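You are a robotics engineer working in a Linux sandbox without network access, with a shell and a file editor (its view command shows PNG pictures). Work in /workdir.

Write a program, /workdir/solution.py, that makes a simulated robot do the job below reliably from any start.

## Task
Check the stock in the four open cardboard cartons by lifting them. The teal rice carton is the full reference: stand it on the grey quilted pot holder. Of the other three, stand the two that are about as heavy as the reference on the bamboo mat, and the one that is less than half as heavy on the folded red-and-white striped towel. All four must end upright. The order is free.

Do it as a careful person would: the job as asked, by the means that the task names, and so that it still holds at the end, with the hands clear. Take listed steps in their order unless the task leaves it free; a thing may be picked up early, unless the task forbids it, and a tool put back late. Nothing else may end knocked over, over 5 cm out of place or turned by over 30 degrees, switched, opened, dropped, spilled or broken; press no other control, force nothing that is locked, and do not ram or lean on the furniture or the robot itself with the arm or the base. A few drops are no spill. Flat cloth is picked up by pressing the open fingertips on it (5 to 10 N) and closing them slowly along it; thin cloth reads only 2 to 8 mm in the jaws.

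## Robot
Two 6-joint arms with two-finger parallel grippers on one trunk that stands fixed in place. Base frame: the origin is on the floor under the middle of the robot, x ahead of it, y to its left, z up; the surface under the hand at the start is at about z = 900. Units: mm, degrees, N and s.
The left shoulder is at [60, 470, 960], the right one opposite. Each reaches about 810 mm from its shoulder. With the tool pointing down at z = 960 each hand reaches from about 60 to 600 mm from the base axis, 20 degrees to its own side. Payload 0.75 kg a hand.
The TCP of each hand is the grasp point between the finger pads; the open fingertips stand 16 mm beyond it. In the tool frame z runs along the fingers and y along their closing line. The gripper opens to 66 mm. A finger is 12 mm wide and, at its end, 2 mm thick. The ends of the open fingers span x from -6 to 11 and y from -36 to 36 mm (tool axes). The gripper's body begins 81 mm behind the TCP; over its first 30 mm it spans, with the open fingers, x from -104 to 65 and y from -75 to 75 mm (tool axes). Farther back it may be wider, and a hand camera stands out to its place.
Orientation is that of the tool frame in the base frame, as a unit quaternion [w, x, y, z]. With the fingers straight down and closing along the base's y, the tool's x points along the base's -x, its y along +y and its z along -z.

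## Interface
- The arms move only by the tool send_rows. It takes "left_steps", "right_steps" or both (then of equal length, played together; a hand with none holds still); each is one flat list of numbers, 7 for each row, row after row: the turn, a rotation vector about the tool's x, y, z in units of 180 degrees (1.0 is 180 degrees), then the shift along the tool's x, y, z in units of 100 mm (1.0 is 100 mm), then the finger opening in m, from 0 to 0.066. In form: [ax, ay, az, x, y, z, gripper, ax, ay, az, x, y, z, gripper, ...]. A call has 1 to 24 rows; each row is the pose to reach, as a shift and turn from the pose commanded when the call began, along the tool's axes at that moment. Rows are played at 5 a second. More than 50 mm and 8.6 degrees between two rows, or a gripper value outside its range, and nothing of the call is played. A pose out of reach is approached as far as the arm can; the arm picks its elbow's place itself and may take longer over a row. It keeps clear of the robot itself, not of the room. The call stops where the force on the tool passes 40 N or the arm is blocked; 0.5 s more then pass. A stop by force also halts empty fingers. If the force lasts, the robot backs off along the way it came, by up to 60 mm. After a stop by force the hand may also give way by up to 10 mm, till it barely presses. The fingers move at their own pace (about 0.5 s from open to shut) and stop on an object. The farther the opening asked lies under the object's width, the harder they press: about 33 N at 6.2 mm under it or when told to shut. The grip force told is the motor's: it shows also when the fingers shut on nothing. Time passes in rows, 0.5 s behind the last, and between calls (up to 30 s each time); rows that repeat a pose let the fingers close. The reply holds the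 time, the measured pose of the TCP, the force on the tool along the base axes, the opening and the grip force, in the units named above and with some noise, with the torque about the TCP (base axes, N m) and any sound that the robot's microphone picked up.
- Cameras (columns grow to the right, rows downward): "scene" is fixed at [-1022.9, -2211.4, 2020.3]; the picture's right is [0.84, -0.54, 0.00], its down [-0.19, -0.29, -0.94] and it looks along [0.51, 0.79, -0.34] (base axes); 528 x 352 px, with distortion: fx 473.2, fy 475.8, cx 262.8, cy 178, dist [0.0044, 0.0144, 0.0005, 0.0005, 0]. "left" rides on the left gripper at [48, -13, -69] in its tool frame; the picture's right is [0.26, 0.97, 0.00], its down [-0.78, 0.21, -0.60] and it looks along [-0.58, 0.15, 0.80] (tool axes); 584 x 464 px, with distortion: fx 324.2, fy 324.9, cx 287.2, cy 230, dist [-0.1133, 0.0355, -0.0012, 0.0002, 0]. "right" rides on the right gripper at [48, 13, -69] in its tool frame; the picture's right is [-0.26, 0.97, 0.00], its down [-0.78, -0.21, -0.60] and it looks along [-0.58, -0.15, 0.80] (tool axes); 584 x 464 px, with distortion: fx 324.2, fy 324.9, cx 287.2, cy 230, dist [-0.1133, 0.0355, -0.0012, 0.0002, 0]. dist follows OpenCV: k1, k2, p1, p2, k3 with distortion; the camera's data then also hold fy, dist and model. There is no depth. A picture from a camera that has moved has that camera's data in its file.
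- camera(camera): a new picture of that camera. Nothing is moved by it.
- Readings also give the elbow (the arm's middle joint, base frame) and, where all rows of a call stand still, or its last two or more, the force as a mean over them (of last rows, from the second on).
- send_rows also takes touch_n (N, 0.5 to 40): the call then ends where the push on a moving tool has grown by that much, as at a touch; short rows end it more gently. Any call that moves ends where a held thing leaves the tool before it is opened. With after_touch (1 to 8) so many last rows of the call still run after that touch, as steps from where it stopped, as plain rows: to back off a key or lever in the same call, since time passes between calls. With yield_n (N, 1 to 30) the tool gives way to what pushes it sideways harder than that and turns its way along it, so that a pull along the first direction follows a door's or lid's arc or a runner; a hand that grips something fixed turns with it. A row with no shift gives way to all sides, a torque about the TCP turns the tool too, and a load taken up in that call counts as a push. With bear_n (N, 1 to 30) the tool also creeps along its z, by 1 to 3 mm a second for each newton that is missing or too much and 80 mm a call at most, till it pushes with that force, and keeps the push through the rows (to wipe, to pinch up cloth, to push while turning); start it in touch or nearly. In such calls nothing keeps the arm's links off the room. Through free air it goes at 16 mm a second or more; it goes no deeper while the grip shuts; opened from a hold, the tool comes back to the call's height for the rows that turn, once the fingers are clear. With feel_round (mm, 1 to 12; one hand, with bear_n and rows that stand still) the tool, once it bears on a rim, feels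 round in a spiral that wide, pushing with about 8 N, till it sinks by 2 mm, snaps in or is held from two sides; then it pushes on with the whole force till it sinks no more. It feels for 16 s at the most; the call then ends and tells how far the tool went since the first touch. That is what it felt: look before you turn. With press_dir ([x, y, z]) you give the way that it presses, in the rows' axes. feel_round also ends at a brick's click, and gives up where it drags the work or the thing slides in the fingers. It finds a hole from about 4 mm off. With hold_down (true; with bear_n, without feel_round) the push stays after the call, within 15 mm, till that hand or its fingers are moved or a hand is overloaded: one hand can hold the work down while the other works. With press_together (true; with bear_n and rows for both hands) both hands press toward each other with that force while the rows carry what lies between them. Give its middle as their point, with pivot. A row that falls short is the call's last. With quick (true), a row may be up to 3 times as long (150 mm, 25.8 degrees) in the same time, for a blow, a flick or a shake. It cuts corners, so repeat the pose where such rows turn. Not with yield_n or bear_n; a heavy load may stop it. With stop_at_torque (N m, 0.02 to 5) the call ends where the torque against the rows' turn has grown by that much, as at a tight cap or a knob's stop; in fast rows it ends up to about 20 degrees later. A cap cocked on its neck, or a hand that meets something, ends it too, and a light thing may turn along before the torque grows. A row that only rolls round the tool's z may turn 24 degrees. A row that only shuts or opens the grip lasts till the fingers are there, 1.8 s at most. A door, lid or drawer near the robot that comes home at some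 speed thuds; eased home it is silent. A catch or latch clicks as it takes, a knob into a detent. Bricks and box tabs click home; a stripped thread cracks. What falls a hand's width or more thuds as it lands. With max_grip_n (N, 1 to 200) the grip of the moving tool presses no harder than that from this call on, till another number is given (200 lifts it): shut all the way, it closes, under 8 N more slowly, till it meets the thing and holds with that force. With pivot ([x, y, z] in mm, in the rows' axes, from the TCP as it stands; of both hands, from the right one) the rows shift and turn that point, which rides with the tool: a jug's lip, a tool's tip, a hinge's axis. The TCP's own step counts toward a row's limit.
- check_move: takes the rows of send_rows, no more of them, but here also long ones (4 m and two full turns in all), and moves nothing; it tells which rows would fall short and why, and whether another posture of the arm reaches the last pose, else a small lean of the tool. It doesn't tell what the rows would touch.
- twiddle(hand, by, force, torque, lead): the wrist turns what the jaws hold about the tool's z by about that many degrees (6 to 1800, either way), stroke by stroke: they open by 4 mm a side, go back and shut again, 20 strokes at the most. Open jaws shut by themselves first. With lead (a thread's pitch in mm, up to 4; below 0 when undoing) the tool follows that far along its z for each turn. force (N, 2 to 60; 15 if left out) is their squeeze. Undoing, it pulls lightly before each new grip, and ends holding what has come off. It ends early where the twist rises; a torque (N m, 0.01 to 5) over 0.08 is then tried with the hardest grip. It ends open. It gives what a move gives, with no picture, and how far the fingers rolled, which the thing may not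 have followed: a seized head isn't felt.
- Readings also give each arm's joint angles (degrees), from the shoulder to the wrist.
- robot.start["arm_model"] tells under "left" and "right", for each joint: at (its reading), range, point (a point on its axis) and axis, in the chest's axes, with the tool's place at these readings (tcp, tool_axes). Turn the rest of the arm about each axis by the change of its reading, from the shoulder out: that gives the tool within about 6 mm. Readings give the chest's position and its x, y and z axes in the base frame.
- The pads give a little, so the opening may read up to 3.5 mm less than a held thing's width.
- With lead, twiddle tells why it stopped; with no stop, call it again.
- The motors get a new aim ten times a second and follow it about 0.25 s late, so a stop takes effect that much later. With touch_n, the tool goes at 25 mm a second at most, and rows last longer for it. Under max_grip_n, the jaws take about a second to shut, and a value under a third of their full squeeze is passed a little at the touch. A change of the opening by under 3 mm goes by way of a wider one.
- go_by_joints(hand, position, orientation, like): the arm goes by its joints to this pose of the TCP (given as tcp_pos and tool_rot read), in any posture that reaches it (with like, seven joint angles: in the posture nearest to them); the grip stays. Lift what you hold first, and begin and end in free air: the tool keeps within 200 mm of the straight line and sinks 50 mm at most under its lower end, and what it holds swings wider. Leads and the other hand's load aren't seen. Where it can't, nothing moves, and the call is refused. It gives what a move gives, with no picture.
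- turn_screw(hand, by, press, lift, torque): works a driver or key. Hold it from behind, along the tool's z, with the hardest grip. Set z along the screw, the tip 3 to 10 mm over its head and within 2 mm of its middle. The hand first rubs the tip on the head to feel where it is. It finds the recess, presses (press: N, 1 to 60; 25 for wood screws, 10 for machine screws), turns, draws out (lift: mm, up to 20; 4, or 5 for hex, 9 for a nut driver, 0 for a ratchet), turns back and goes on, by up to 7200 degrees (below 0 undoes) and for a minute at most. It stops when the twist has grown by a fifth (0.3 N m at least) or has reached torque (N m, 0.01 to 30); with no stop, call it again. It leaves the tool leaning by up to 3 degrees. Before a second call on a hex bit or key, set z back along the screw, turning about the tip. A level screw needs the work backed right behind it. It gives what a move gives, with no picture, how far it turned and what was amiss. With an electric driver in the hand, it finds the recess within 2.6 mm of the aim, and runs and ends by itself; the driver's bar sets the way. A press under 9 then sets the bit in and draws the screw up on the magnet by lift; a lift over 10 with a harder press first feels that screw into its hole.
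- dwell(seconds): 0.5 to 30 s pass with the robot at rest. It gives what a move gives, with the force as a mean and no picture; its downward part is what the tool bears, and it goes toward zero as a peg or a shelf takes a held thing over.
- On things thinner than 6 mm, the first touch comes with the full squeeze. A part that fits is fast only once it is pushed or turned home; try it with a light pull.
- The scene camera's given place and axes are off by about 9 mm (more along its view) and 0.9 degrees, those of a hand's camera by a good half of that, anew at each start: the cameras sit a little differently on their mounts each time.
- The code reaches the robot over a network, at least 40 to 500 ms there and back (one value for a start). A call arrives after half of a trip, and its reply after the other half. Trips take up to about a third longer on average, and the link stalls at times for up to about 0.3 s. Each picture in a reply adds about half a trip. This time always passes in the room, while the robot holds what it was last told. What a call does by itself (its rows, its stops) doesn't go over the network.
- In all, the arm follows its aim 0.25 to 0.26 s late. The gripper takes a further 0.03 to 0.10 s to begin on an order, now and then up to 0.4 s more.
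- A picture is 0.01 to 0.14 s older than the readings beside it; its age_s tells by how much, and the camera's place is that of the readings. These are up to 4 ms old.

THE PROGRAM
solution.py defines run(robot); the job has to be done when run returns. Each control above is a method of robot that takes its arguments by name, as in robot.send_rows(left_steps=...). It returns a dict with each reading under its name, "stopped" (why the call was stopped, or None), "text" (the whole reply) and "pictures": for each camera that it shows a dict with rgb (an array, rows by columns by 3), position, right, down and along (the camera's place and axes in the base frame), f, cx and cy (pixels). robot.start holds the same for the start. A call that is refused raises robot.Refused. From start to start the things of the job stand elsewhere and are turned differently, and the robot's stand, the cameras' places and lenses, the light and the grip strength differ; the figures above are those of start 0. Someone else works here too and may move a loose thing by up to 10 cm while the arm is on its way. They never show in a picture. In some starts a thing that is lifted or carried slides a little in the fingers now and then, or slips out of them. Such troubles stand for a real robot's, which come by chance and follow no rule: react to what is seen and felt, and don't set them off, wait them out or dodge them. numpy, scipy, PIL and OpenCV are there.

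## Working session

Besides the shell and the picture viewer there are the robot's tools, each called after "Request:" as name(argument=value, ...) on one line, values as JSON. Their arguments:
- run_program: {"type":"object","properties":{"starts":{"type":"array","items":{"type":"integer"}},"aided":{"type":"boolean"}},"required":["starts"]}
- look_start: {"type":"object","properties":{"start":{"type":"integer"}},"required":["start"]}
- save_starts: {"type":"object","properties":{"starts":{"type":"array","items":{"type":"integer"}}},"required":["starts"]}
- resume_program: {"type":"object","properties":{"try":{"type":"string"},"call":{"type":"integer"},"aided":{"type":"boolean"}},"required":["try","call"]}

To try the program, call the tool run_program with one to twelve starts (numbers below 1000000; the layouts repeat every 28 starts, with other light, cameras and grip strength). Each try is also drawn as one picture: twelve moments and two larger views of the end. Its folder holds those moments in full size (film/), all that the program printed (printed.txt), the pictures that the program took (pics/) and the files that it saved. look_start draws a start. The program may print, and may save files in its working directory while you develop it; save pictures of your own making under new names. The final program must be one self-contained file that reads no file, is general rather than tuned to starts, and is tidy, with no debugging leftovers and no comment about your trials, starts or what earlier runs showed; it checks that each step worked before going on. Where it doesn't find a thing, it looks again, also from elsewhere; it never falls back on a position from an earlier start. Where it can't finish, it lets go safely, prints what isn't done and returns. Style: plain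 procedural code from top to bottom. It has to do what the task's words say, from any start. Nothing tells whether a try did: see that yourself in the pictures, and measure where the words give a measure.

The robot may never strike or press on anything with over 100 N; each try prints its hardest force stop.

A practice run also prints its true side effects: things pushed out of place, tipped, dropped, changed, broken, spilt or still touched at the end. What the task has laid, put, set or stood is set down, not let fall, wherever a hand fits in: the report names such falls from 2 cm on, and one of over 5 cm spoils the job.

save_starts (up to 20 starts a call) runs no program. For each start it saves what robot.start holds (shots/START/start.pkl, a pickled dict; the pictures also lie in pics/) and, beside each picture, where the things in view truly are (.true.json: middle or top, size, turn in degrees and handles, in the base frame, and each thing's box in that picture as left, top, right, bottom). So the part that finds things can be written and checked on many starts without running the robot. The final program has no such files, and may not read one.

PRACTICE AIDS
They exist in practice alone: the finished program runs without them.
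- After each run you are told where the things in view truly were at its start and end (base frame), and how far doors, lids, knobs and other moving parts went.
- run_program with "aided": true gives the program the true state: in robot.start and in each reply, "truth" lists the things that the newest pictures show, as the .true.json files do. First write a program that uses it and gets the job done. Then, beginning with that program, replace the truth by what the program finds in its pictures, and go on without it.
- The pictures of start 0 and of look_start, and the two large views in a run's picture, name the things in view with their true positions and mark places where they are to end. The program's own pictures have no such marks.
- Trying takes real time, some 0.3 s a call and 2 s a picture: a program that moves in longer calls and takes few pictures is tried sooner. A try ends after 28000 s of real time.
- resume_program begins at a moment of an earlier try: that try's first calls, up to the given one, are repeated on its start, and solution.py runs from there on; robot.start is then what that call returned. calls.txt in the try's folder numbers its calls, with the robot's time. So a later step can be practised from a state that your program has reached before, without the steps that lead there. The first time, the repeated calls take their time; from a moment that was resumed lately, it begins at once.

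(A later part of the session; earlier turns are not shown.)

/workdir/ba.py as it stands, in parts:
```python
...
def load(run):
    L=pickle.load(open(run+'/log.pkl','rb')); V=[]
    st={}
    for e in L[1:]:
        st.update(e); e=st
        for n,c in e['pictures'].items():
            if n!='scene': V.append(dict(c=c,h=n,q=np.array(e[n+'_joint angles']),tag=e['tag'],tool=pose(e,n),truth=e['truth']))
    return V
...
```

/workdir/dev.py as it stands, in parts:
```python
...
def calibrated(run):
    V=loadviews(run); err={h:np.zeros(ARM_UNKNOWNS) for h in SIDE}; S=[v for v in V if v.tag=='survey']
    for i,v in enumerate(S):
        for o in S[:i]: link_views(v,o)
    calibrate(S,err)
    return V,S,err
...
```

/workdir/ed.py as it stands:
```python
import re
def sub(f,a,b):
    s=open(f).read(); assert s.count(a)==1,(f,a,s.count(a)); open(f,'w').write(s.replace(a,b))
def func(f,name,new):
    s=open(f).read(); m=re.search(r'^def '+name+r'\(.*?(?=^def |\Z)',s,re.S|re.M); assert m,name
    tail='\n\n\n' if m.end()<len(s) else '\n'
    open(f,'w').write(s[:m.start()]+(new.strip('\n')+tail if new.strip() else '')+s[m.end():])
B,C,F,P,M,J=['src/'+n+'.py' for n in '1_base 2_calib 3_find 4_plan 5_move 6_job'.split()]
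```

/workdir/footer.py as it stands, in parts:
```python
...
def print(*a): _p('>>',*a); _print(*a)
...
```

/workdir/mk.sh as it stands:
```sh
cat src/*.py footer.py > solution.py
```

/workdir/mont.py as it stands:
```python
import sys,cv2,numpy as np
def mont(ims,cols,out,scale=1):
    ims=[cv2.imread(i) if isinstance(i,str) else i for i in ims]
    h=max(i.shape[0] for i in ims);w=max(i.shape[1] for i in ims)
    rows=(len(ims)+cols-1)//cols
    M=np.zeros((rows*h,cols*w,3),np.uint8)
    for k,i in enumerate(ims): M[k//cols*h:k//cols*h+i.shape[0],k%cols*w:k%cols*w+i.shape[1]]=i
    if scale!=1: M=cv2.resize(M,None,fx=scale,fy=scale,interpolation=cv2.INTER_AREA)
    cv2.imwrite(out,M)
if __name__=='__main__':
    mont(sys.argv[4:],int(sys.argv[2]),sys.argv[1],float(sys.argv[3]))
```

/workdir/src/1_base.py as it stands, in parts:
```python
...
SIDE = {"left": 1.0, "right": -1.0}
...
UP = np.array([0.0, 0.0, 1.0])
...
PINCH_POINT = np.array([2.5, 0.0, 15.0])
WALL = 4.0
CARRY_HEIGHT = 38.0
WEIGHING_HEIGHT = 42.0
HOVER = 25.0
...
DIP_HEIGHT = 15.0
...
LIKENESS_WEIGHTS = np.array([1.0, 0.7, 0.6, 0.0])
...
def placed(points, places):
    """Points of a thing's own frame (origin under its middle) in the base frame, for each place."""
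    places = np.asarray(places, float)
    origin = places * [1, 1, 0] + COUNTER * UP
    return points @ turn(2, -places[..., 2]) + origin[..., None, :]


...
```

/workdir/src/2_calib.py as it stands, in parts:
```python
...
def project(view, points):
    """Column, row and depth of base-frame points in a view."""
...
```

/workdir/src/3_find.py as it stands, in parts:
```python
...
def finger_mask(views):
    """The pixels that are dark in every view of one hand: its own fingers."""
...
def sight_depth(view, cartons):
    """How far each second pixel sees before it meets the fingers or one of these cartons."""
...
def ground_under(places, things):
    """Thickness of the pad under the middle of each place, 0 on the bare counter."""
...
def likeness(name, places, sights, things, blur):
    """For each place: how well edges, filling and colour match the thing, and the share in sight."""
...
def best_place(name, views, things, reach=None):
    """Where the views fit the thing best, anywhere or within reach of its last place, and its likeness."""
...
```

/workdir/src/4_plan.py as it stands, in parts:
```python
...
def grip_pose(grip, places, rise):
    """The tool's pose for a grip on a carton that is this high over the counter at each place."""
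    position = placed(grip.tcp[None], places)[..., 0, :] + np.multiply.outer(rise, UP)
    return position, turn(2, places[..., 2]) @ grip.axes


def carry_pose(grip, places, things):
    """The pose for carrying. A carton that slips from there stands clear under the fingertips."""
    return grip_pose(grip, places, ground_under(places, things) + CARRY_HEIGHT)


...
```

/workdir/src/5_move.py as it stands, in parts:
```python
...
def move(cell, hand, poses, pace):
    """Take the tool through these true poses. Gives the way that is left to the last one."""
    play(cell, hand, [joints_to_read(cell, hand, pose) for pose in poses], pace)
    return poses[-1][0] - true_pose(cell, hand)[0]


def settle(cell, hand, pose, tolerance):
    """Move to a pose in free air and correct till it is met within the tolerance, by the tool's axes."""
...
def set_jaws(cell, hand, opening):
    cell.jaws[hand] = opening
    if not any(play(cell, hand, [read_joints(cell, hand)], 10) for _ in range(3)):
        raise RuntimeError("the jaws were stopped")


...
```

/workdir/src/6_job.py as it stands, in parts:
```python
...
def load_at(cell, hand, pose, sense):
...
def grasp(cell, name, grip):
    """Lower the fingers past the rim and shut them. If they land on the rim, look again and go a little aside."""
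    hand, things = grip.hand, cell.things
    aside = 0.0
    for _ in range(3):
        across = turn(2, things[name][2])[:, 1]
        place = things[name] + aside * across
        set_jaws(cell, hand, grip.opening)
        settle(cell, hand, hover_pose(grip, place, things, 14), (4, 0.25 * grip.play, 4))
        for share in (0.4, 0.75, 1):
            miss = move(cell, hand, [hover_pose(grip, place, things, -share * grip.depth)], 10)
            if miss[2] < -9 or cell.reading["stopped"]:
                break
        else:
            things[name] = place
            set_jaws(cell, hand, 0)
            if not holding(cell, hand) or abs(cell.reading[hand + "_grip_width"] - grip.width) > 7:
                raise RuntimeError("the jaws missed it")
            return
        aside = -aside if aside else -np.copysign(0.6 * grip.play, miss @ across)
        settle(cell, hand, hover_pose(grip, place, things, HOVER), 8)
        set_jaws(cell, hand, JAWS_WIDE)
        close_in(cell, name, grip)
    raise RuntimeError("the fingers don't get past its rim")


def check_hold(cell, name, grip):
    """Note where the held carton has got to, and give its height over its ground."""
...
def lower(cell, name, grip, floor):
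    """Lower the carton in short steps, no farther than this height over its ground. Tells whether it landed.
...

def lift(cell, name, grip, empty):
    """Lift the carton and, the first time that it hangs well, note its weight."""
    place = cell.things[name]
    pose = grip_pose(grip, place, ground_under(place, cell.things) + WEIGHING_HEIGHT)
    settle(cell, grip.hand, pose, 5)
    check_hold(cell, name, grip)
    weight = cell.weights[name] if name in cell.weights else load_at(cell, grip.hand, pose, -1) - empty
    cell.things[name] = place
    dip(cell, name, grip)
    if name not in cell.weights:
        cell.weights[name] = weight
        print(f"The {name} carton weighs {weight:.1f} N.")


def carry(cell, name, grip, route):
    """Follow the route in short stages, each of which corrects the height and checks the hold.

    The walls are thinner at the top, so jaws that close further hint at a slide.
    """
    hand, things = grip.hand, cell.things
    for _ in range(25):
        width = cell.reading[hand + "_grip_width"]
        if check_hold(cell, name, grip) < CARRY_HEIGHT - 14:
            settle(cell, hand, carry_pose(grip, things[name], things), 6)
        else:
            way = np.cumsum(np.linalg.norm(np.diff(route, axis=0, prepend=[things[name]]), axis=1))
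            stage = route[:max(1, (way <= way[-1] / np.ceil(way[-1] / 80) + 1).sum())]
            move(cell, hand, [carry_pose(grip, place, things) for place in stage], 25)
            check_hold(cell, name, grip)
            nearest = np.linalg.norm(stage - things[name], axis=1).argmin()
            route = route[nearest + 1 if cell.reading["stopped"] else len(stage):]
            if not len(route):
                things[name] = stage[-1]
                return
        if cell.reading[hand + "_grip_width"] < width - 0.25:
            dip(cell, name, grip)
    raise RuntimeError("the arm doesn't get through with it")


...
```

```bash
cd /workdir && python3 - <<'EOF'
from ed import *
sub(B,"WALL = 4.0\n","WALL = 4.0\nFLAP_DEPTH = 14.0\n")
sub(J,'''                raise RuntimeError("the jaws missed it")
            return
''','''                raise RuntimeError("the jaws missed it")
            grip.width = cell.reading[hand + "_grip_width"]
            return
''')
func(J,'dip','')
func(J,'lift','''
def lift(cell, name, grip, empty):
    """Lift the carton and weigh it. A dip then shows whether it has slid down in the fingers: it lands early."""
    place = cell.things[name]
    pose = grip_pose(grip, place, ground_under(place, cell.things) + WEIGHING_HEIGHT)
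    settle(cell, grip.hand, pose, 5)
    check_hold(cell, name, grip)
    weight = cell.weights[name] if name in cell.weights else load_at(cell, grip.hand, pose, -1) - empty
    cell.things[name] = place
    if lower(cell, name, grip, DIP_HEIGHT):
        set_jaws(cell, grip.hand, grip.opening)
        raise RuntimeError("it slid down in the fingers")
    check_hold(cell, name, grip)
    if name not in cell.weights:
        cell.weights[name] = weight
        print(f"The {name} carton weighs {weight:.1f} N.")
''')
func(J,'carry','''
def carry(cell, name, grip, route):
    """Follow the route in short stages, each of which corrects the height. A low carton is raised first.

    If the jaws have closed further, the carton has slid down and hangs by the thin flaps at its top.
    """
    hand, things = grip.hand, cell.things
    for _ in range(25):
        if cell.reading[hand + "_grip_width"] < grip.width - 1:
            grip.tcp, grip.depth = grip.tcp + (grip.depth - FLAP_DEPTH) * UP, FLAP_DEPTH
        if check_hold(cell, name, grip) < CARRY_HEIGHT - 10:
            settle(cell, hand, carry_pose(grip, things[name], things), 6)
        way = np.cumsum(np.linalg.norm(np.diff(route, axis=0, prepend=[things[name]]), axis=1))
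        stage = route[:max(1, (way <= way[-1] / np.ceil(way[-1] / 65) + 1).sum())]
        move(cell, hand, [carry_pose(grip, place, things) for place in stage], 25)
        check_hold(cell, name, grip)
        nearest = np.linalg.norm(stage - things[name], axis=1).argmin()
        route = route[nearest + 1 if cell.reading["stopped"] else len(stage):]
        if not len(route):
            things[name] = stage[-1]
            return
    raise RuntimeError("the arm doesn't get through with it")
''')
EOF
sh mk.sh; sed -n '/^def lower/,$p' src/6_job.py | sed -n '58,140p'
```

```text
            return
    raise RuntimeError("the arm doesn't get through with it")


def let_go(cell, name, grip):
    """Set down what is still held, open the jaws and draw the fingers out of the carton."""
    hand = grip.hand
    lower(cell, name, grip, -22)
    if cell.jaws[hand] == 0:
        set_jaws(cell, hand, min(JAWS_WIDE, cell.reading[hand + "_grip_width"] + 38))
    clear = hover_pose(grip, cell.things[name], cell.things, HOVER)
    if true_pose(cell, hand)[0][2] < clear[0][2] - 8:
        settle(cell, hand, clear, 8)


def shift_carton(cell, plan):
    """Pick a carton up and, unless its weight calls for another pad, carry it along the plan's route."""
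    name, grip = plan.name, plan.grip
    expected = pad_for(name, cell.weights)
    empty = close_in(cell, name, grip)
    grasp(cell, name, grip)
    lift(cell, name, grip, empty)
    if pad_for(name, cell.weights) == expected:
        fading = np.linspace(1, 0, len(plan.route))[1:, None]
        carry(cell, name, grip, plan.route[1:] + fading * (cell.things[name] - plan.route[0]))


def run(robot):
    cell = SimpleNamespace(robot=robot, reading=dict(robot.start), things={}, weights={}, views=[], fingers={},
                           arm_errors=dict.fromkeys(SIDE, np.zeros(ARM_UNKNOWNS)),
                           jaws=dict.fromkeys(SIDE, JAWS_WIDE), slack=dict.fromkeys(SIDE, np.zeros(6)))
    cell.aim = {hand: read_joints(cell, hand) for hand in SIDE}
    failures = dict.fromkeys(CARTONS, 0)
    try:
        for hand in SIDE:
            travel(cell, hand, read_joints(cell, hand) - 15 * LEAN_BACK)
        for hand in SIDE:
            park(cell, hand)
        survey(cell)
        for _ in range(16):
            plan = next_move(cell.things, cell.weights, failures)
            if plan is None:
                break
            try:
                shift_carton(cell, plan)
            except (RuntimeError, robot.Refused) as trouble:
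                failures[plan.name] += 1
                print(f"The {plan.name} carton needs another go: {trouble}.")
            let_go(cell, plan.name, plan.grip)
            park(cell, plan.grip.hand)
            survey(cell)
    except (RuntimeError, robot.Refused) as trouble:
        print(f"Stopping: {trouble}.")
    for name in unfinished(cell.things, cell.weights):
        print(f"Not done: the {name} carton isn't seen standing on the {pad_for(name, cell.weights)}.")
```

```bash
cd /workdir; cat src/*.py > solution.py && python3 - <<'EOF'
import ast,collections
src=open('solution.py').read(); t=ast.parse(src)
loads=collections.Counter(n.id for n in ast.walk(t) if isinstance(n,ast.Name) and isinstance(n.ctx,ast.Load))
top=[n.name for n in t.body if isinstance(n,ast.FunctionDef)]+[x.id for n in t.body if isinstance(n,ast.Assign) for x in ast.walk(n.targets[0]) if isinstance(x,ast.Name)]
print('unused top',[n for n in top if not loads[n]])
import builtins
for f in t.body:
    if isinstance(f,ast.FunctionDef):
        st={n.id for n in ast.walk(f) if isinstance(n,ast.Name) and isinstance(n.ctx,ast.Store)}|{a.arg for n in ast.walk(f) if isinstance(n,ast.arguments) for a in n.args}|{n.name for n in ast.walk(f) if isinstance(n,(ast.FunctionDef,ast.ExceptHandler)) and n is not f}
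        ld={n.id for n in ast.walk(f) if isinstance(n,ast.Name) and isinstance(n.ctx,ast.Load)}
        u=st-ld-{'_'}; und=ld-st-set(top)-set(dir(builtins))-{'np','cv2','Rotation','SimpleNamespace'}
        if u or und: print(f.name,u,und)
print(max(map(len,src.split('\n'))),len(src.split('\n')), '\n\n\n\n' in src)
EOF
grep -n "^# ---" -B3 solution.py | head -40
```

```text
unused top ['run']
grid set() {'axes'}
120 1097 False
51-VIEW_SLACK = np.array([1.2, 1.2, 1.2, 0.3, 0.3, 0.3])
52-
53-
54:# ---------------------------------------------------------------- geometry and kinematics
--
133-                           axes=axes, hinges=hinges)
134-
135-
136:# ---------------------------------------------------------------- pictures and calibration
--
309-            correct_view(view, arm_errors[view.hand])
310-
311-
312:# ---------------------------------------------------------------- finding the things
--
444-        clear = clear and edges > 0.25 + 0.15 * seen and (len(views) == 1 or colour > 0.45)
445-    return place if clear else None
446-
447:# ---------------------------------------------------------------- planning
--
701-    return min(plans, key=lambda plan: plan.cost, default=None)
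702-
703-
704:# ---------------------------------------------------------------- moving the arms
--
836-        pushes.append(felt_support(cell, hand))
837-    return -np.mean(pushes)
838-
839:# ---------------------------------------------------------------- the steps of the job
```

```bash
cd /workdir && cat > fin.sh <<'EOF'
python3 -c "
import glob
open('solution.py','w').write('\n\n\n'.join(open(f).read().strip('\n') for f in sorted(glob.glob('src/*.py')))+'\n')"
python3 -m py_compile solution.py; md5sum solution.py
EOF
sh fin.sh; grep -n -i "truth\|pickle\|open(" solution.py
```

```text
56705da7fa8d35064fb32a7690f657cc  solution.py
```

Request:
run_program(starts=[208,209,210,211,212,213,214,215,216,217,219,222])

```text
start 208: the program ran to its end; ended at 709 s after 314 calls; force stops 0; side effects: none; picture: runs/024_start208/film.png
truly, at the start (base frame, mm): fragrant rice box middle [380.0, 176.0, 985.0], turned 0.0 degrees; pot holder middle [401.0, 358.0, 906.0], turned -6.0 degrees; tea box middle [365.0, -257.0, 939.0], turned 3.0 degrees; folded tea towel middle [557.0, -391.0, 908.0], turned -16.0 degrees; pasta box middle [348.0, 79.0, 995.0], turned 166.0 degrees; bamboo mat middle [630.0, -4.0, 902.0], turned -90.0 degrees; dishwasher tablet box middle [365.0, -31.0, 987.0], turned -8.0 degrees
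truly, at the end (base frame, mm): fragrant rice box middle [397.0, 341.0, 995.0], turned -6.0 degrees; pot holder middle [403.0, 357.0, 906.0], turned -7.0 degrees; tea box middle [547.0, -392.0, 956.0], turned -17.0 degrees; folded tea towel middle [558.0, -391.0, 908.0], turned -16.0 degrees; pasta box middle [602.0, 120.0, 1000.0], turned 165.0 degrees; bamboo mat middle [630.0, -4.0, 902.0], turned -90.0 degrees; dishwasher tablet box middle [579.0, -158.0, 992.0], turned 0.0 degrees
The rice carton weighs 5.6 N.
The tea carton needs another go: it isn't where it was.
The tea carton weighs 1.8 N.
The tablets carton weighs 6.7 N.
The pasta carton weighs 5.6 N.

start 209: the program ran to its end; ended at 576 s after 284 calls; force stops 0; side effects: none; picture: runs/024_start209/film.png
truly, at the start (base frame, mm): fragrant rice box middle [380.0, 182.0, 985.0], turned 0.0 degrees; pot holder middle [412.0, 399.0, 906.0], turned 158.0 degrees; tea box middle [380.0, -178.0, 939.0], turned 0.0 degrees; folded tea towel middle [456.0, -453.0, 908.0], turned 25.0 degrees; pasta box middle [358.0, 59.0, 995.0], turned 153.0 degrees; bamboo mat middle [630.0, 2.0, 902.0], turned -90.0 degrees; dishwasher tablet box middle [400.0, -68.0, 987.0], turned -4.0 degrees
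truly, at the end (base frame, mm): fragrant rice box middle [410.0, 409.0, 995.0], turned -23.0 degrees; pot holder middle [410.0, 399.0, 906.0], turned 157.0 degrees; tea box middle [456.0, -450.0, 956.0], turned -65.0 degrees; folded tea towel middle [456.0, -453.0, 908.0], turned 25.0 degrees; pasta box middle [601.0, 94.0, 1000.0], turned 149.0 degrees; bamboo mat middle [630.0, 2.0, 902.0], turned -90.0 degrees; dishwasher tablet box middle [590.0, -147.0, 992.0], turned -1.0 degrees
The rice carton weighs 5.7 N.
The tea carton weighs 1.3 N.
The tablets carton weighs 6.3 N.
The pasta carton weighs 5.8 N.

start 210: the program ran to its end; ended at 624 s after 295 calls; force stops 0; side effects: none; picture: runs/024_start210/film.png
truly, at the start (base frame, mm): fragrant rice box middle [342.0, 230.0, 985.0], turned 0.0 degrees; pot holder middle [477.0, 392.0, 906.0], turned 65.0 degrees; tea box middle [342.0, -130.0, 939.0], turned 0.0 degrees; folded tea towel middle [477.0, -300.0, 908.0], turned -107.0 degrees; pasta box middle [367.0, 144.0, 995.0], turned 5.0 degrees; bamboo mat middle [594.0, 31.0, 902.0], turned -90.0 degrees; dishwasher tablet box middle [348.0, -6.0, 987.0], turned -138.0 degrees
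truly, at the end (base frame, mm): fragrant rice box middle [482.0, 389.0, 995.0], turned 21.0 degrees; pot holder middle [478.0, 392.0, 906.0], turned 65.0 degrees; tea box middle [478.0, -296.0, 956.0], turned 164.0 degrees; folded tea towel middle [479.0, -300.0, 908.0], turned -107.0 degrees; pasta box middle [547.0, 188.0, 1000.0], turned 0.0 degrees; bamboo mat middle [594.0, 31.0, 902.0], turned -90.0 degrees; dishwasher tablet box middle [554.0, -107.0, 992.0], turned 179.0 degrees
The rice carton weighs 5.5 N.
The pasta carton weighs 5.7 N.
The tea carton weighs 1.9 N.
The tablets carton weighs 7.0 N.

start 211: the program ran to its end; ended at 548 s after 282 calls; force stops 0; side effects: none; picture: runs/024_start211/film.png
truly, at the start (base frame, mm): fragrant rice box middle [380.0, 113.0, 985.0], turned 0.0 degrees; pot holder middle [526.0, 337.0, 906.0], turned -45.0 degrees; tea box middle [380.0, -247.0, 939.0], turned 0.0 degrees; folded tea towel middle [434.0, -448.0, 908.0], turned 67.0 degrees; pasta box middle [371.0, 17.0, 995.0], turned -164.0 degrees; bamboo mat middle [630.0, -67.0, 902.0], turned -90.0 degrees; dishwasher tablet box middle [372.0, -106.0, 987.0], turned 158.0 degrees
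truly, at the end (base frame, mm): fragrant rice box middle [507.0, 335.0, 995.0], turned 1.0 degrees; pot holder middle [522.0, 336.0, 906.0], turned -45.0 degrees; tea box middle [433.0, -443.0, 956.0], turned -24.0 degrees; folded tea towel middle [434.0, -448.0, 908.0], turned 67.0 degrees; pasta box middle [587.0, -48.0, 1000.0], turned -166.0 degrees; bamboo mat middle [630.0, -67.0, 902.0], turned -90.0 degrees; dishwasher tablet box middle [591.0, -210.0, 992.0], turned 179.0 degrees
The rice carton weighs 5.8 N.
The tea carton weighs 1.6 N.
The tablets carton weighs 6.1 N.
The pasta carton weighs 6.2 N.

start 212: the simulator could not run this start; take another

start 213: the program ran to its end; ended at 765 s after 363 calls; force stops 0; side effects: none; picture: runs/024_start213/film.png
truly, at the start (base frame, mm): fragrant rice box middle [330.0, 154.0, 985.0], turned 0.0 degrees; pot holder middle [405.0, 424.0, 906.0], turned 57.0 degrees; tea box middle [330.0, -206.0, 939.0], turned 0.0 degrees; folded tea towel middle [402.0, -391.0, 908.0], turned 87.0 degrees; pasta box middle [342.0, 60.0, 995.0], turned -151.0 degrees; bamboo mat middle [580.0, -26.0, 902.0], turned -90.0 degrees; dishwasher tablet box middle [342.0, -97.0, 987.0], turned -166.0 degrees
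truly, at the end (base frame, mm): fragrant rice box middle [409.0, 416.0, 995.0], turned 12.0 degrees; pot holder middle [406.0, 424.0, 906.0], turned 57.0 degrees; tea box middle [399.0, -388.0, 956.0], turned -3.0 degrees; folded tea towel middle [403.0, -391.0, 908.0], turned 87.0 degrees; pasta box middle [522.0, 146.0, 1000.0], turned 180.0 degrees; bamboo mat middle [580.0, -26.0, 902.0], turned -90.0 degrees; dishwasher tablet box middle [562.0, -158.0, 992.0], turned 180.0 degrees
The rice carton needs another go: it slipped out of the fingers.
The rice carton weighs 5.8 N.
The tablets carton weighs 6.4 N.
The tea carton weighs 1.5 N.
The pasta carton weighs 5.8 N.
The pasta carton needs another go: it slipped out of the fingers.

start 214: the program ran to its end; ended at 636 s after 331 calls; force stops 0; side effects: none; picture: runs/024_start214/film.png
truly, at the start (base frame, mm): fragrant rice box middle [380.0, 309.0, 985.0], turned 0.0 degrees; pot holder middle [390.0, 532.0, 906.0], turned -53.0 degrees; tea box middle [394.0, -85.0, 939.0], turned -58.0 degrees; folded tea towel middle [503.0, -332.0, 908.0], turned 149.0 degrees; pasta box middle [347.0, 208.0, 995.0], turned -147.0 degrees; bamboo mat middle [630.0, 129.0, 902.0], turned -90.0 degrees; dishwasher tablet box middle [380.0, 79.0, 987.0], turned 0.0 degrees
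truly, at the end (base frame, mm): fragrant rice box middle [377.0, 523.0, 995.0], turned -8.0 degrees; pot holder middle [391.0, 532.0, 906.0], turned -53.0 degrees; tea box middle [499.0, -326.0, 956.0], turned -120.0 degrees; folded tea towel middle [504.0, -331.0, 908.0], turned 149.0 degrees; pasta box middle [588.0, 279.0, 1000.0], turned 180.0 degrees; bamboo mat middle [630.0, 129.0, 902.0], turned -90.0 degrees; dishwasher tablet box middle [587.0, 136.0, 992.0], turned -61.0 degrees
The rice carton needs another go: it slid down in the fingers.
The rice carton weighs 5.9 N.
The tea carton weighs 1.5 N.
The tablets carton weighs 6.4 N.
The pasta carton weighs 5.5 N.

start 215: the program ran to its end; ended at 594 s after 285 calls; force stops 0; side effects: none; picture: runs/024_start215/film.png
truly, at the start (base frame, mm): fragrant rice box middle [418.0, 125.0, 985.0], turned -139.0 degrees; pot holder middle [547.0, 392.0, 906.0], turned 135.0 degrees; tea box middle [372.0, -224.0, 939.0], turned -5.0 degrees; folded tea towel middle [374.0, -394.0, 908.0], turned 17.0 degrees; pasta box middle [380.0, 29.0, 995.0], turned 0.0 degrees; bamboo mat middle [630.0, -41.0, 902.0], turned -90.0 degrees; dishwasher tablet box middle [362.0, -97.0, 987.0], turned -25.0 degrees
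truly, at the end (base frame, mm): fragrant rice box middle [549.0, 403.0, 995.0], turned -134.0 degrees; pot holder middle [547.0, 392.0, 906.0], turned 135.0 degrees; tea box middle [371.0, -393.0, 956.0], turned 18.0 degrees; folded tea towel middle [376.0, -393.0, 908.0], turned 17.0 degrees; pasta box middle [595.0, 77.0, 1000.0], turned -13.0 degrees; bamboo mat middle [630.0, -41.0, 902.0], turned -90.0 degrees; dishwasher tablet box middle [580.0, -187.0, 992.0], turned 0.0 degrees
The rice carton weighs 5.7 N.
The tea carton weighs 1.7 N.
The tablets carton weighs 6.4 N.
The pasta carton weighs 6.1 N.

start 216: the program ran to its end; ended at 1136 s after 547 calls; force stops 0; side effects: none; picture: runs/024_start216/film.png
truly, at the start (base frame, mm): fragrant rice box middle [315.0, 110.0, 985.0], turned 4.0 degrees; pot holder middle [353.0, 332.0, 906.0], turned -47.0 degrees; tea box middle [332.0, -286.0, 939.0], turned -169.0 degrees; folded tea towel middle [487.0, -476.0, 908.0], turned 180.0 degrees; pasta box middle [294.0, -9.0, 995.0], turned 1.0 degrees; bamboo mat middle [580.0, -67.0, 902.0], turned -90.0 degrees; dishwasher tablet box middle [341.0, -185.0, 987.0], turned 176.0 degrees
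truly, at the end (base frame, mm): fragrant rice box middle [342.0, 318.0, 995.0], turned -1.0 degrees; pot holder middle [355.0, 331.0, 906.0], turned -47.0 degrees; tea box middle [336.0, -302.0, 939.0], turned -180.0 degrees; folded tea towel middle [487.0, -476.0, 908.0], turned 180.0 degrees; pasta box middle [520.0, -226.0, 1000.0], turned 0.0 degrees; bamboo mat middle [580.0, -67.0, 902.0], turned -90.0 degrees; dishwasher tablet box middle [521.0, -82.0, 992.0], turned -104.0 degrees
The rice carton weighs 5.1 N.
The tablets carton weighs 6.3 N.
The tea carton needs another go: it isn't where it was.
The tea carton needs another go: it isn't where it was.
The tea carton needs another go: it isn't where it was.
The tea carton needs another go: it isn't where it was.
The pasta carton needs another go: it slipped out of the fingers.
The tea carton needs another go: it isn't where it was.
The pasta carton weighs 5.8 N.
The tea carton needs another go: it isn't where it was.
The tea carton needs another go: it isn't where it was.
The tea carton needs another go: it isn't where it was.
The tea carton needs another go: it isn't where it was.
The tea carton needs another go: it isn't where it was.
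The tea carton needs another go: it isn't where it was.
The tea carton needs another go: it isn't where it was.
Not done: the tea carton isn't seen standing on the towel.

start 217: the program ran to its end; ended at 617 s after 285 calls; force stops 0; side effects: none; picture: runs/024_start217/film.png
truly, at the start (base frame, mm): fragrant rice box middle [401.0, 84.0, 985.0], turned -7.0 degrees; pot holder middle [560.0, 283.0, 906.0], turned 101.0 degrees; tea box middle [314.0, -308.0, 939.0], turned 175.0 degrees; folded tea towel middle [537.0, -444.0, 908.0], turned -5.0 degrees; pasta box middle [376.0, -17.0, 995.0], turned 30.0 degrees; bamboo mat middle [630.0, -100.0, 902.0], turned -90.0 degrees; dishwasher tablet box middle [324.0, -150.0, 987.0], turned 168.0 degrees
truly, at the end (base frame, mm): fragrant rice box middle [566.0, 280.0, 995.0], turned 11.0 degrees; pot holder middle [559.0, 284.0, 906.0], turned 101.0 degrees; tea box middle [532.0, -443.0, 956.0], turned 175.0 degrees; folded tea towel middle [538.0, -444.0, 908.0], turned -5.0 degrees; pasta box middle [597.0, -57.0, 1000.0], turned 14.0 degrees; bamboo mat middle [630.0, -100.0, 902.0], turned -90.0 degrees; dishwasher tablet box middle [602.0, -233.0, 992.0], turned 179.0 degrees
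The rice carton weighs 5.8 N.
The tea carton weighs 1.8 N.
The tablets carton weighs 6.2 N.
The pasta carton weighs 5.7 N.

start 219: the program ran to its end; ended at 813 s after 335 calls; force stops 0; side effects: none; picture: runs/024_start219/film.png
truly, at the start (base frame, mm): fragrant rice box middle [371.0, 230.0, 985.0], turned -150.0 degrees; pot holder middle [371.0, 476.0, 906.0], turned 93.0 degrees; tea box middle [405.0, -98.0, 939.0], turned -178.0 degrees; folded tea towel middle [425.0, -364.0, 908.0], turned 93.0 degrees; pasta box middle [413.0, 104.0, 995.0], turned -177.0 degrees; bamboo mat middle [630.0, 70.0, 902.0], turned -90.0 degrees; dishwasher tablet box middle [387.0, 7.0, 987.0], turned 170.0 degrees
truly, at the end (base frame, mm): fragrant rice box middle [383.0, 473.0, 995.0], turned -132.0 degrees; pot holder middle [371.0, 476.0, 906.0], turned 93.0 degrees; tea box middle [422.0, -365.0, 956.0], turned -175.0 degrees; folded tea towel middle [426.0, -364.0, 908.0], turned 93.0 degrees; pasta box middle [590.0, 59.0, 1000.0], turned 120.0 degrees; bamboo mat middle [630.0, 70.0, 902.0], turned -90.0 degrees; dishwasher tablet box middle [584.0, 217.0, 992.0], turned 180.0 degrees
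The rice carton weighs 6.1 N.
The tea carton weighs 1.6 N.
The pasta carton weighs 5.9 N.
The tablets carton weighs 6.9 N.

start 222: the program ran to its end; ended at 907 s after 382 calls; force stops 0; side effects: none; picture: runs/024_start222/film.png
truly, at the start (base frame, mm): fragrant rice box middle [451.0, -34.0, 985.0], turned -2.0 degrees; pot holder middle [568.0, 219.0, 906.0], turned -172.0 degrees; tea box middle [382.0, -349.0, 939.0], turned 175.0 degrees; folded tea towel middle [406.0, -540.0, 908.0], turned 35.0 degrees; pasta box middle [382.0, -122.0, 995.0], turned -160.0 degrees; bamboo mat middle [670.0, -200.0, 902.0], turned -90.0 degrees; dishwasher tablet box middle [403.0, -227.0, 987.0], turned 174.0 degrees
truly, at the end (base frame, mm): fragrant rice box middle [562.0, 230.0, 995.0], turned 143.0 degrees; pot holder middle [566.0, 218.0, 906.0], turned -172.0 degrees; tea box middle [404.0, -532.0, 956.0], turned 125.0 degrees; folded tea towel middle [406.0, -540.0, 908.0], turned 35.0 degrees; pasta box middle [637.0, -155.0, 1000.0], turned -149.0 degrees; bamboo mat middle [670.0, -200.0, 902.0], turned -90.0 degrees; dishwasher tablet box middle [638.0, -333.0, 992.0], turned -180.0 degrees
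The tea carton weighs 1.9 N.
The tablets carton weighs 6.4 N.
The tablets carton needs another go: it slipped out of the fingers.
The pasta carton weighs 5.5 N.
The rice carton weighs 5.3 N.
```

```bash
cd /workdir; python3 - <<'EOF'
import json,glob
for f in sorted(glob.glob('runs/024_start216/pics/*right.json')):
    d=json.load(open(f)); p=d.get('position')
    if p[2]<1200: print(f[-14:],p,d.get('along'))
EOF
cat dev.py | head -30
```

```text
000_right.json [253.9, -173.0, 1178.2] [0.5695, -0.1556, -0.8071]
120_right.json [232.1, -120.4, 1134.6] [0.9534, -0.2201, -0.2063]
189_right.json [500.0, -572.2, 1129.9] [0.6146, -0.1825, -0.7675]
216_right.json [501.1, -572.2, 1129.8] [0.6172, -0.1909, -0.7633]
242_right.json [501.5, -575.0, 1130.4] [0.6189, -0.1762, -0.7654]
268_right.json [500.4, -575.6, 1129.5] [0.6121, -0.1838, -0.7691]
300_right.json [205.5, -18.2, 1167.6] [0.8844, -0.139, -0.4456]
335_right.json [499.8, -572.6, 1133.8] [0.6185, -0.1842, -0.7639]
367_right.json [204.2, -23.6, 1167.9] [0.8818, -0.1485, -0.4477]
431_right.json [499.3, -575.4, 1132.9] [0.616, -0.183, -0.7662]
456_right.json [501.3, -574.0, 1132.8] [0.619, -0.1834, -0.7637]
481_right.json [500.5, -577.5, 1131.4] [0.6246, -0.1838, -0.759]
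506_right.json [500.9, -575.3, 1131.7] [0.6166, -0.1855, -0.7651]
531_right.json [500.0, -575.4, 1130.8] [0.6184, -0.178, -0.7654]
556_right.json [498.0, -575.6, 1131.3] [0.615, -0.1841, -0.7668]
581_right.json [500.4, -575.0, 1130.0] [0.6164, -0.1826, -0.7659]
import glob,pickle,time,sys,os
import numpy as np
np.set_printoptions(suppress=True,precision=1,linewidth=170)
exec(''.join(open(f).read() for f in sorted(glob.glob('/workdir/src/*.py'))))
from mont import mont
NAMES={'frag':'rice','past':'pasta','dish':'tablets','tea ':'tea','bamb':'mat','fold':'towel','pot ':'pot holder'}
def truth(t):
    o={}
    for x in t:
        n=NAMES.get(x['name'][:4])
        if n and 'yaw' in x and 'rack' not in x['name']:
            p=np.array([x['centre'][0],x['centre'][1],x['yaw']])
            if n=='pot holder': p[:2]+=(turn(2,p[2])@[0,-9.5,0])[:2]
            o[n]=p
    return o
def loadviews(run):
    L=pickle.load(open(run+'/log.pkl','rb')); st={}; V=[]
    for e in L:
        st.update(e)
        for n,c in e['pictures'].items():
            if n!='scene' and e['tag']!='start':
                v=make_view(c,n,np.delete(st[n+'_joint angles'],2)); v.tag=e['tag']; v.truth=truth(e['truth']); v.q=np.delete(st[n+'_joint angles'],2); V.append(v)
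    return V
def calibrated(run):
    V=loadviews(run); err={h:np.zeros(ARM_UNKNOWNS) for h in SIDE}; S=[v for v in V if v.tag=='survey']
    for i,v in enumerate(S):
        for o in S[:i]: link_views(v,o)
    calibrate(S,err)
    return V,S,err
def ortho(v,place,z,half=(110,70),k=2):
```

View /workdir/runs/024_start216/film.png

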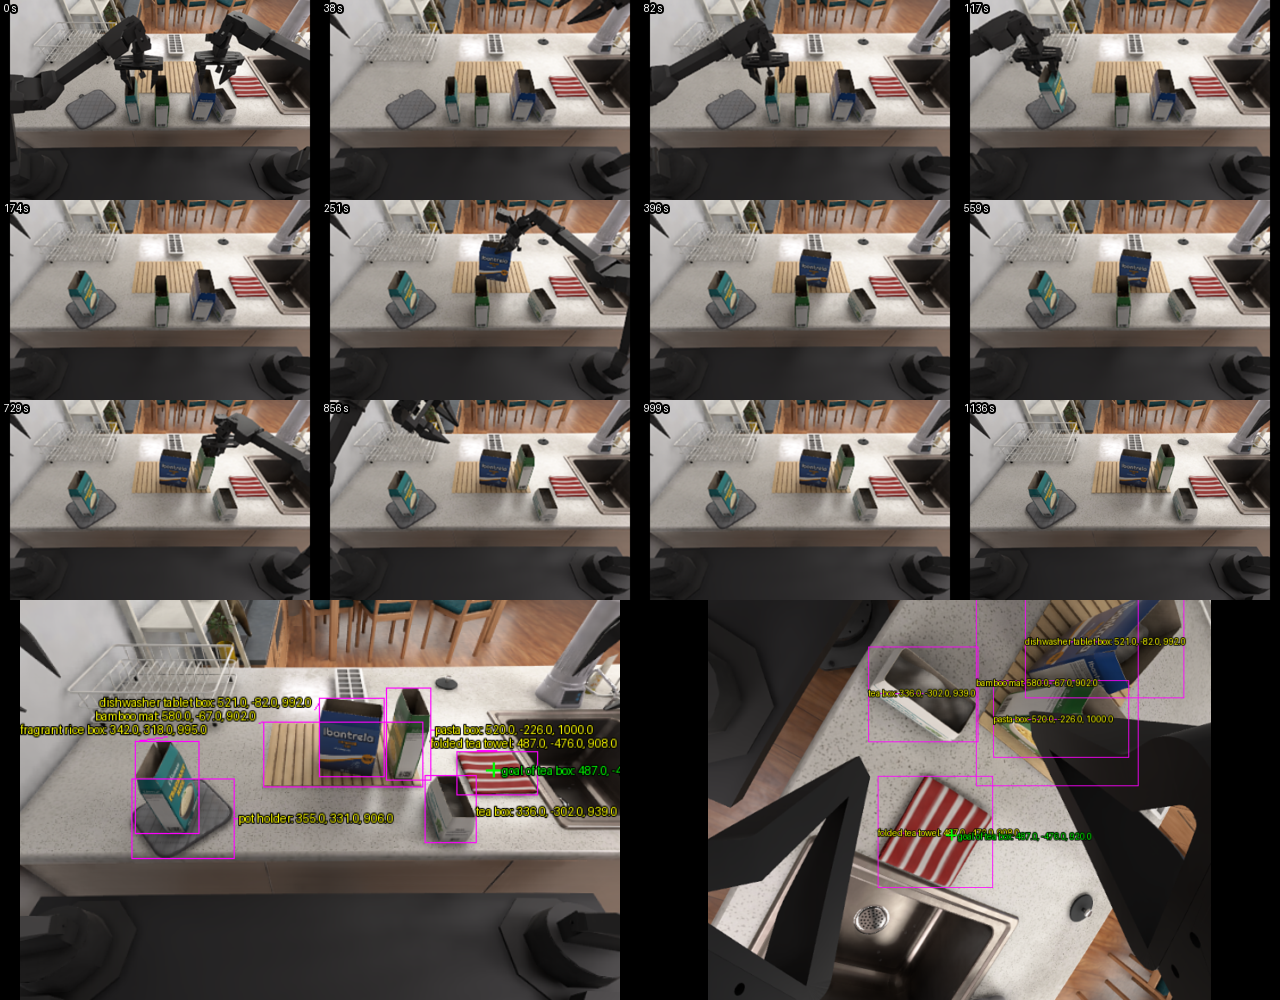

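```bash
cd /workdir && cp solution.py v/final_024.py && sh mk.sh && cat >> solution.py <<'EOF'
def next_move(*a): return None
EOF
sed -n 30,60p dev.py; cat t2.py | head -40
```

```text
def ortho(v,place,z,half=(110,70),k=2):
    P=placed(np.c_[grid(np.arange(-half[1],half[1],1/k),np.arange(-half[0],half[0],1/k))[:,::-1],np.full(4*half[0]*half[1]*k*k,z)],place)
    u,w,d=project(v,P); sh=(2*half[1]*k,2*half[0]*k)
    return cv2.remap(v.rgb[...,::-1],u.reshape(sh),w.reshape(sh),cv2.INTER_LINEAR)
from dev import *
np.set_printoptions(precision=2)
def e(p,t,n): d=p-t; d[2]=wrap(d[2],180 if n in CARTONS+('mat',) else 90); return d
def f(n,d,s): return f"{n[:3]} {d[0]:3.0f} {d[1]:3.0f} {d[2]:2.0f} |{'/'.join(str(int(min(x*100,99))) for x in s)}|"
for run in sorted(os.path.dirname(f) for f in glob.glob(sys.argv[1]+'/log.pkl')):
    V,S,err=calibrated(run); t=time.time()
    for h in SIDE:
        m=finger_mask([v for v in S if v.hand==h])
        for v in V:
            if v.hand==h: v.hidden=m
    T={}; [T.update(v.truth) for v in S]; th={}; o=[]
    for n in ('pasta','tablets','rice','tea')+PADS:
        th[n],s=best_place(n,S,th); o.append(f(n,e(th[n],T[n],n),s))
    print(run[-2:],' '.join(o),round(time.time()-t)); o=[]
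    for v in V:
        if v.tag.startswith('near'):
            for w in S: link_views(v,w)
            calibrate(S+[v],err); n=NAMES[(v.tag[5:]+' ')[:4]]
            p,s=best_place(n,[v],th,th[n]); o.append(f(n,e(p,th[n],n),s)+str(len(v.links)))
    print('   ',' '.join(o))
```

Request:
run_program(starts=[216], aided=true)

```text
start 216: the program ran to its end; ended at 50 s after 26 calls; force stops 0; side effects: none; picture: runs/025_start216/film.png
truly, at the start (base frame, mm): fragrant rice box middle [315.0, 110.0, 985.0], turned 4.0 degrees; pot holder middle [353.0, 332.0, 906.0], turned -47.0 degrees; tea box middle [332.0, -286.0, 939.0], turned -169.0 degrees; folded tea towel middle [487.0, -476.0, 908.0], turned 180.0 degrees; pasta box middle [294.0, -9.0, 995.0], turned 1.0 degrees; bamboo mat middle [580.0, -67.0, 902.0], turned -90.0 degrees; dishwasher tablet box middle [341.0, -185.0, 987.0], turned 176.0 degrees
truly, at the end (base frame, mm): fragrant rice box middle [315.0, 110.0, 985.0], turned 4.0 degrees; pot holder middle [353.0, 332.0, 906.0], turned -47.0 degrees; tea box middle [332.0, -286.0, 939.0], turned -169.0 degrees; folded tea towel middle [487.0, -476.0, 908.0], turned 180.0 degrees; pasta box middle [294.0, -9.0, 995.0], turned 1.0 degrees; bamboo mat middle [580.0, -67.0, 902.0], turned -90.0 degrees; dishwasher tablet box middle [341.0, -185.0, 987.0], turned 176.0 degrees
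Not done: the rice carton isn't seen standing on the pot holder.
Not done: the pasta carton isn't seen standing on the mat.
Not done: the tablets carton isn't seen standing on the mat.
Not done: the tea carton isn't seen standing on the towel.
```

```bash
cd /workdir && sh fin.sh; cat runs/025_start216/dev.txt
```

```text
56705da7fa8d35064fb32a7690f657cc  solution.py
-- survey call 6 t 14.8
   find pasta 8 7 None [294.4  -8.3   1.6] err [0.4 0.7 0.6] [ 56  95  92 100]
   find tablets 8 7 None [ 337.  -184.2   -4. ] err [-4.   0.8  0. ] [ 73  99  94 100]
   find rice 8 7 None [313.5 109.2   3.9] err [-1.5 -0.8 -0.1] [ 55  95  94 100]
   find tea 8 7 None [ 582.6 -594.4   -0.9] err [ 250.6 -308.4  -11.9] [ 64  97  92 100]
   find towel 8 7 None [ 475.7 -473.3    0. ] err [-11.3   2.7   0. ] [ 70  98  74 100]
   find pot holder 8 7 None [340.7 318.2  43.2] err [-5.4 -7.3  0.2] [ 47  99  76 100]
   find mat 8 7 None [571.6 -66.4  89.7] err [-8.4  0.6 -0.3] [ 90  82  98 100]
   links [0, 1, 2, 3, 2, 5, 6, 7] cross 14
>> Not done: the rice carton isn't seen standing on the pot holder.
>> Not done: the pasta carton isn't seen standing on the mat.
>> Not done: the tablets carton isn't seen standing on the mat.
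>> Not done: the tea carton isn't seen standing on the towel.
cpu 10
```

```bash
cd /workdir && cat > t9.py <<'EOF'
from dev import *
V,S,err=calibrated('runs/025_start216')
for h in SIDE:
    m=finger_mask([v for v in S if v.hand==h])
    for v in V:
        if v.hand==h: v.hidden=m
T={}; [T.update(v.truth) for v in S]
th={n:T[n] for n in('pasta','tablets','rice')}
fake=np.array([582.6,-594.4,-0.9])
sights=[(v,sight_depth(v,th)) for v in S]
p,s=best_place('tea',S,{**th,'tea':T['tea']},30); print(p,T['tea'],s*100,s@LIKENESS_WEIGHTS)
for sg in sights: print(likeness('tea',np.array([p,fake]),[sg],th,2.3).ravel()*100)
ims=[]
for v in S[4:]:
    im=v.rgb[...,::-1].copy()
    for q,c in((p,(0,255,0)),(fake,(0,0,255))):
        P=placed(np.array([[-61,-24.5,78],[61,-24.5,78],[61,24.5,78],[-61,24.5,78]]),q); u,w,d=project(v,P)
        cv2.polylines(im,[np.c_[u,w].astype(np.int32)],True,c,1)
    ims.append(im)
cv2.imwrite('v/t9.png',np.vstack([np.hstack(ims[:2]),np.hstack(ims[2:])]))
EOF
python3 t9.py
```

```text
[ 326.9 -286.4   11. ] [ 332. -286. -169.] [ 77.4  91.4  88.4 100. ] 1.9442651805891633
[25. 50. 40.  0. 25. 50. 40.  0.]
[25. 50. 40.  0. 25. 50. 40.  0.]
[25. 50. 40.  0. 25. 50. 40.  0.]
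[25. 50. 40.  0. 25. 50. 40.  0.]
[ 71.3  82.   89.4 100.   62.7  97.6  92.7 100. ]
[ 75.9  90.3  66.3 100.   25.   50.   40.    0. ]
[45.6 61.9 65.7 31.8 25.  50.  40.   0. ]
[74.4 97.3 70.  81.8 25.  50.  40.   0. ]
```

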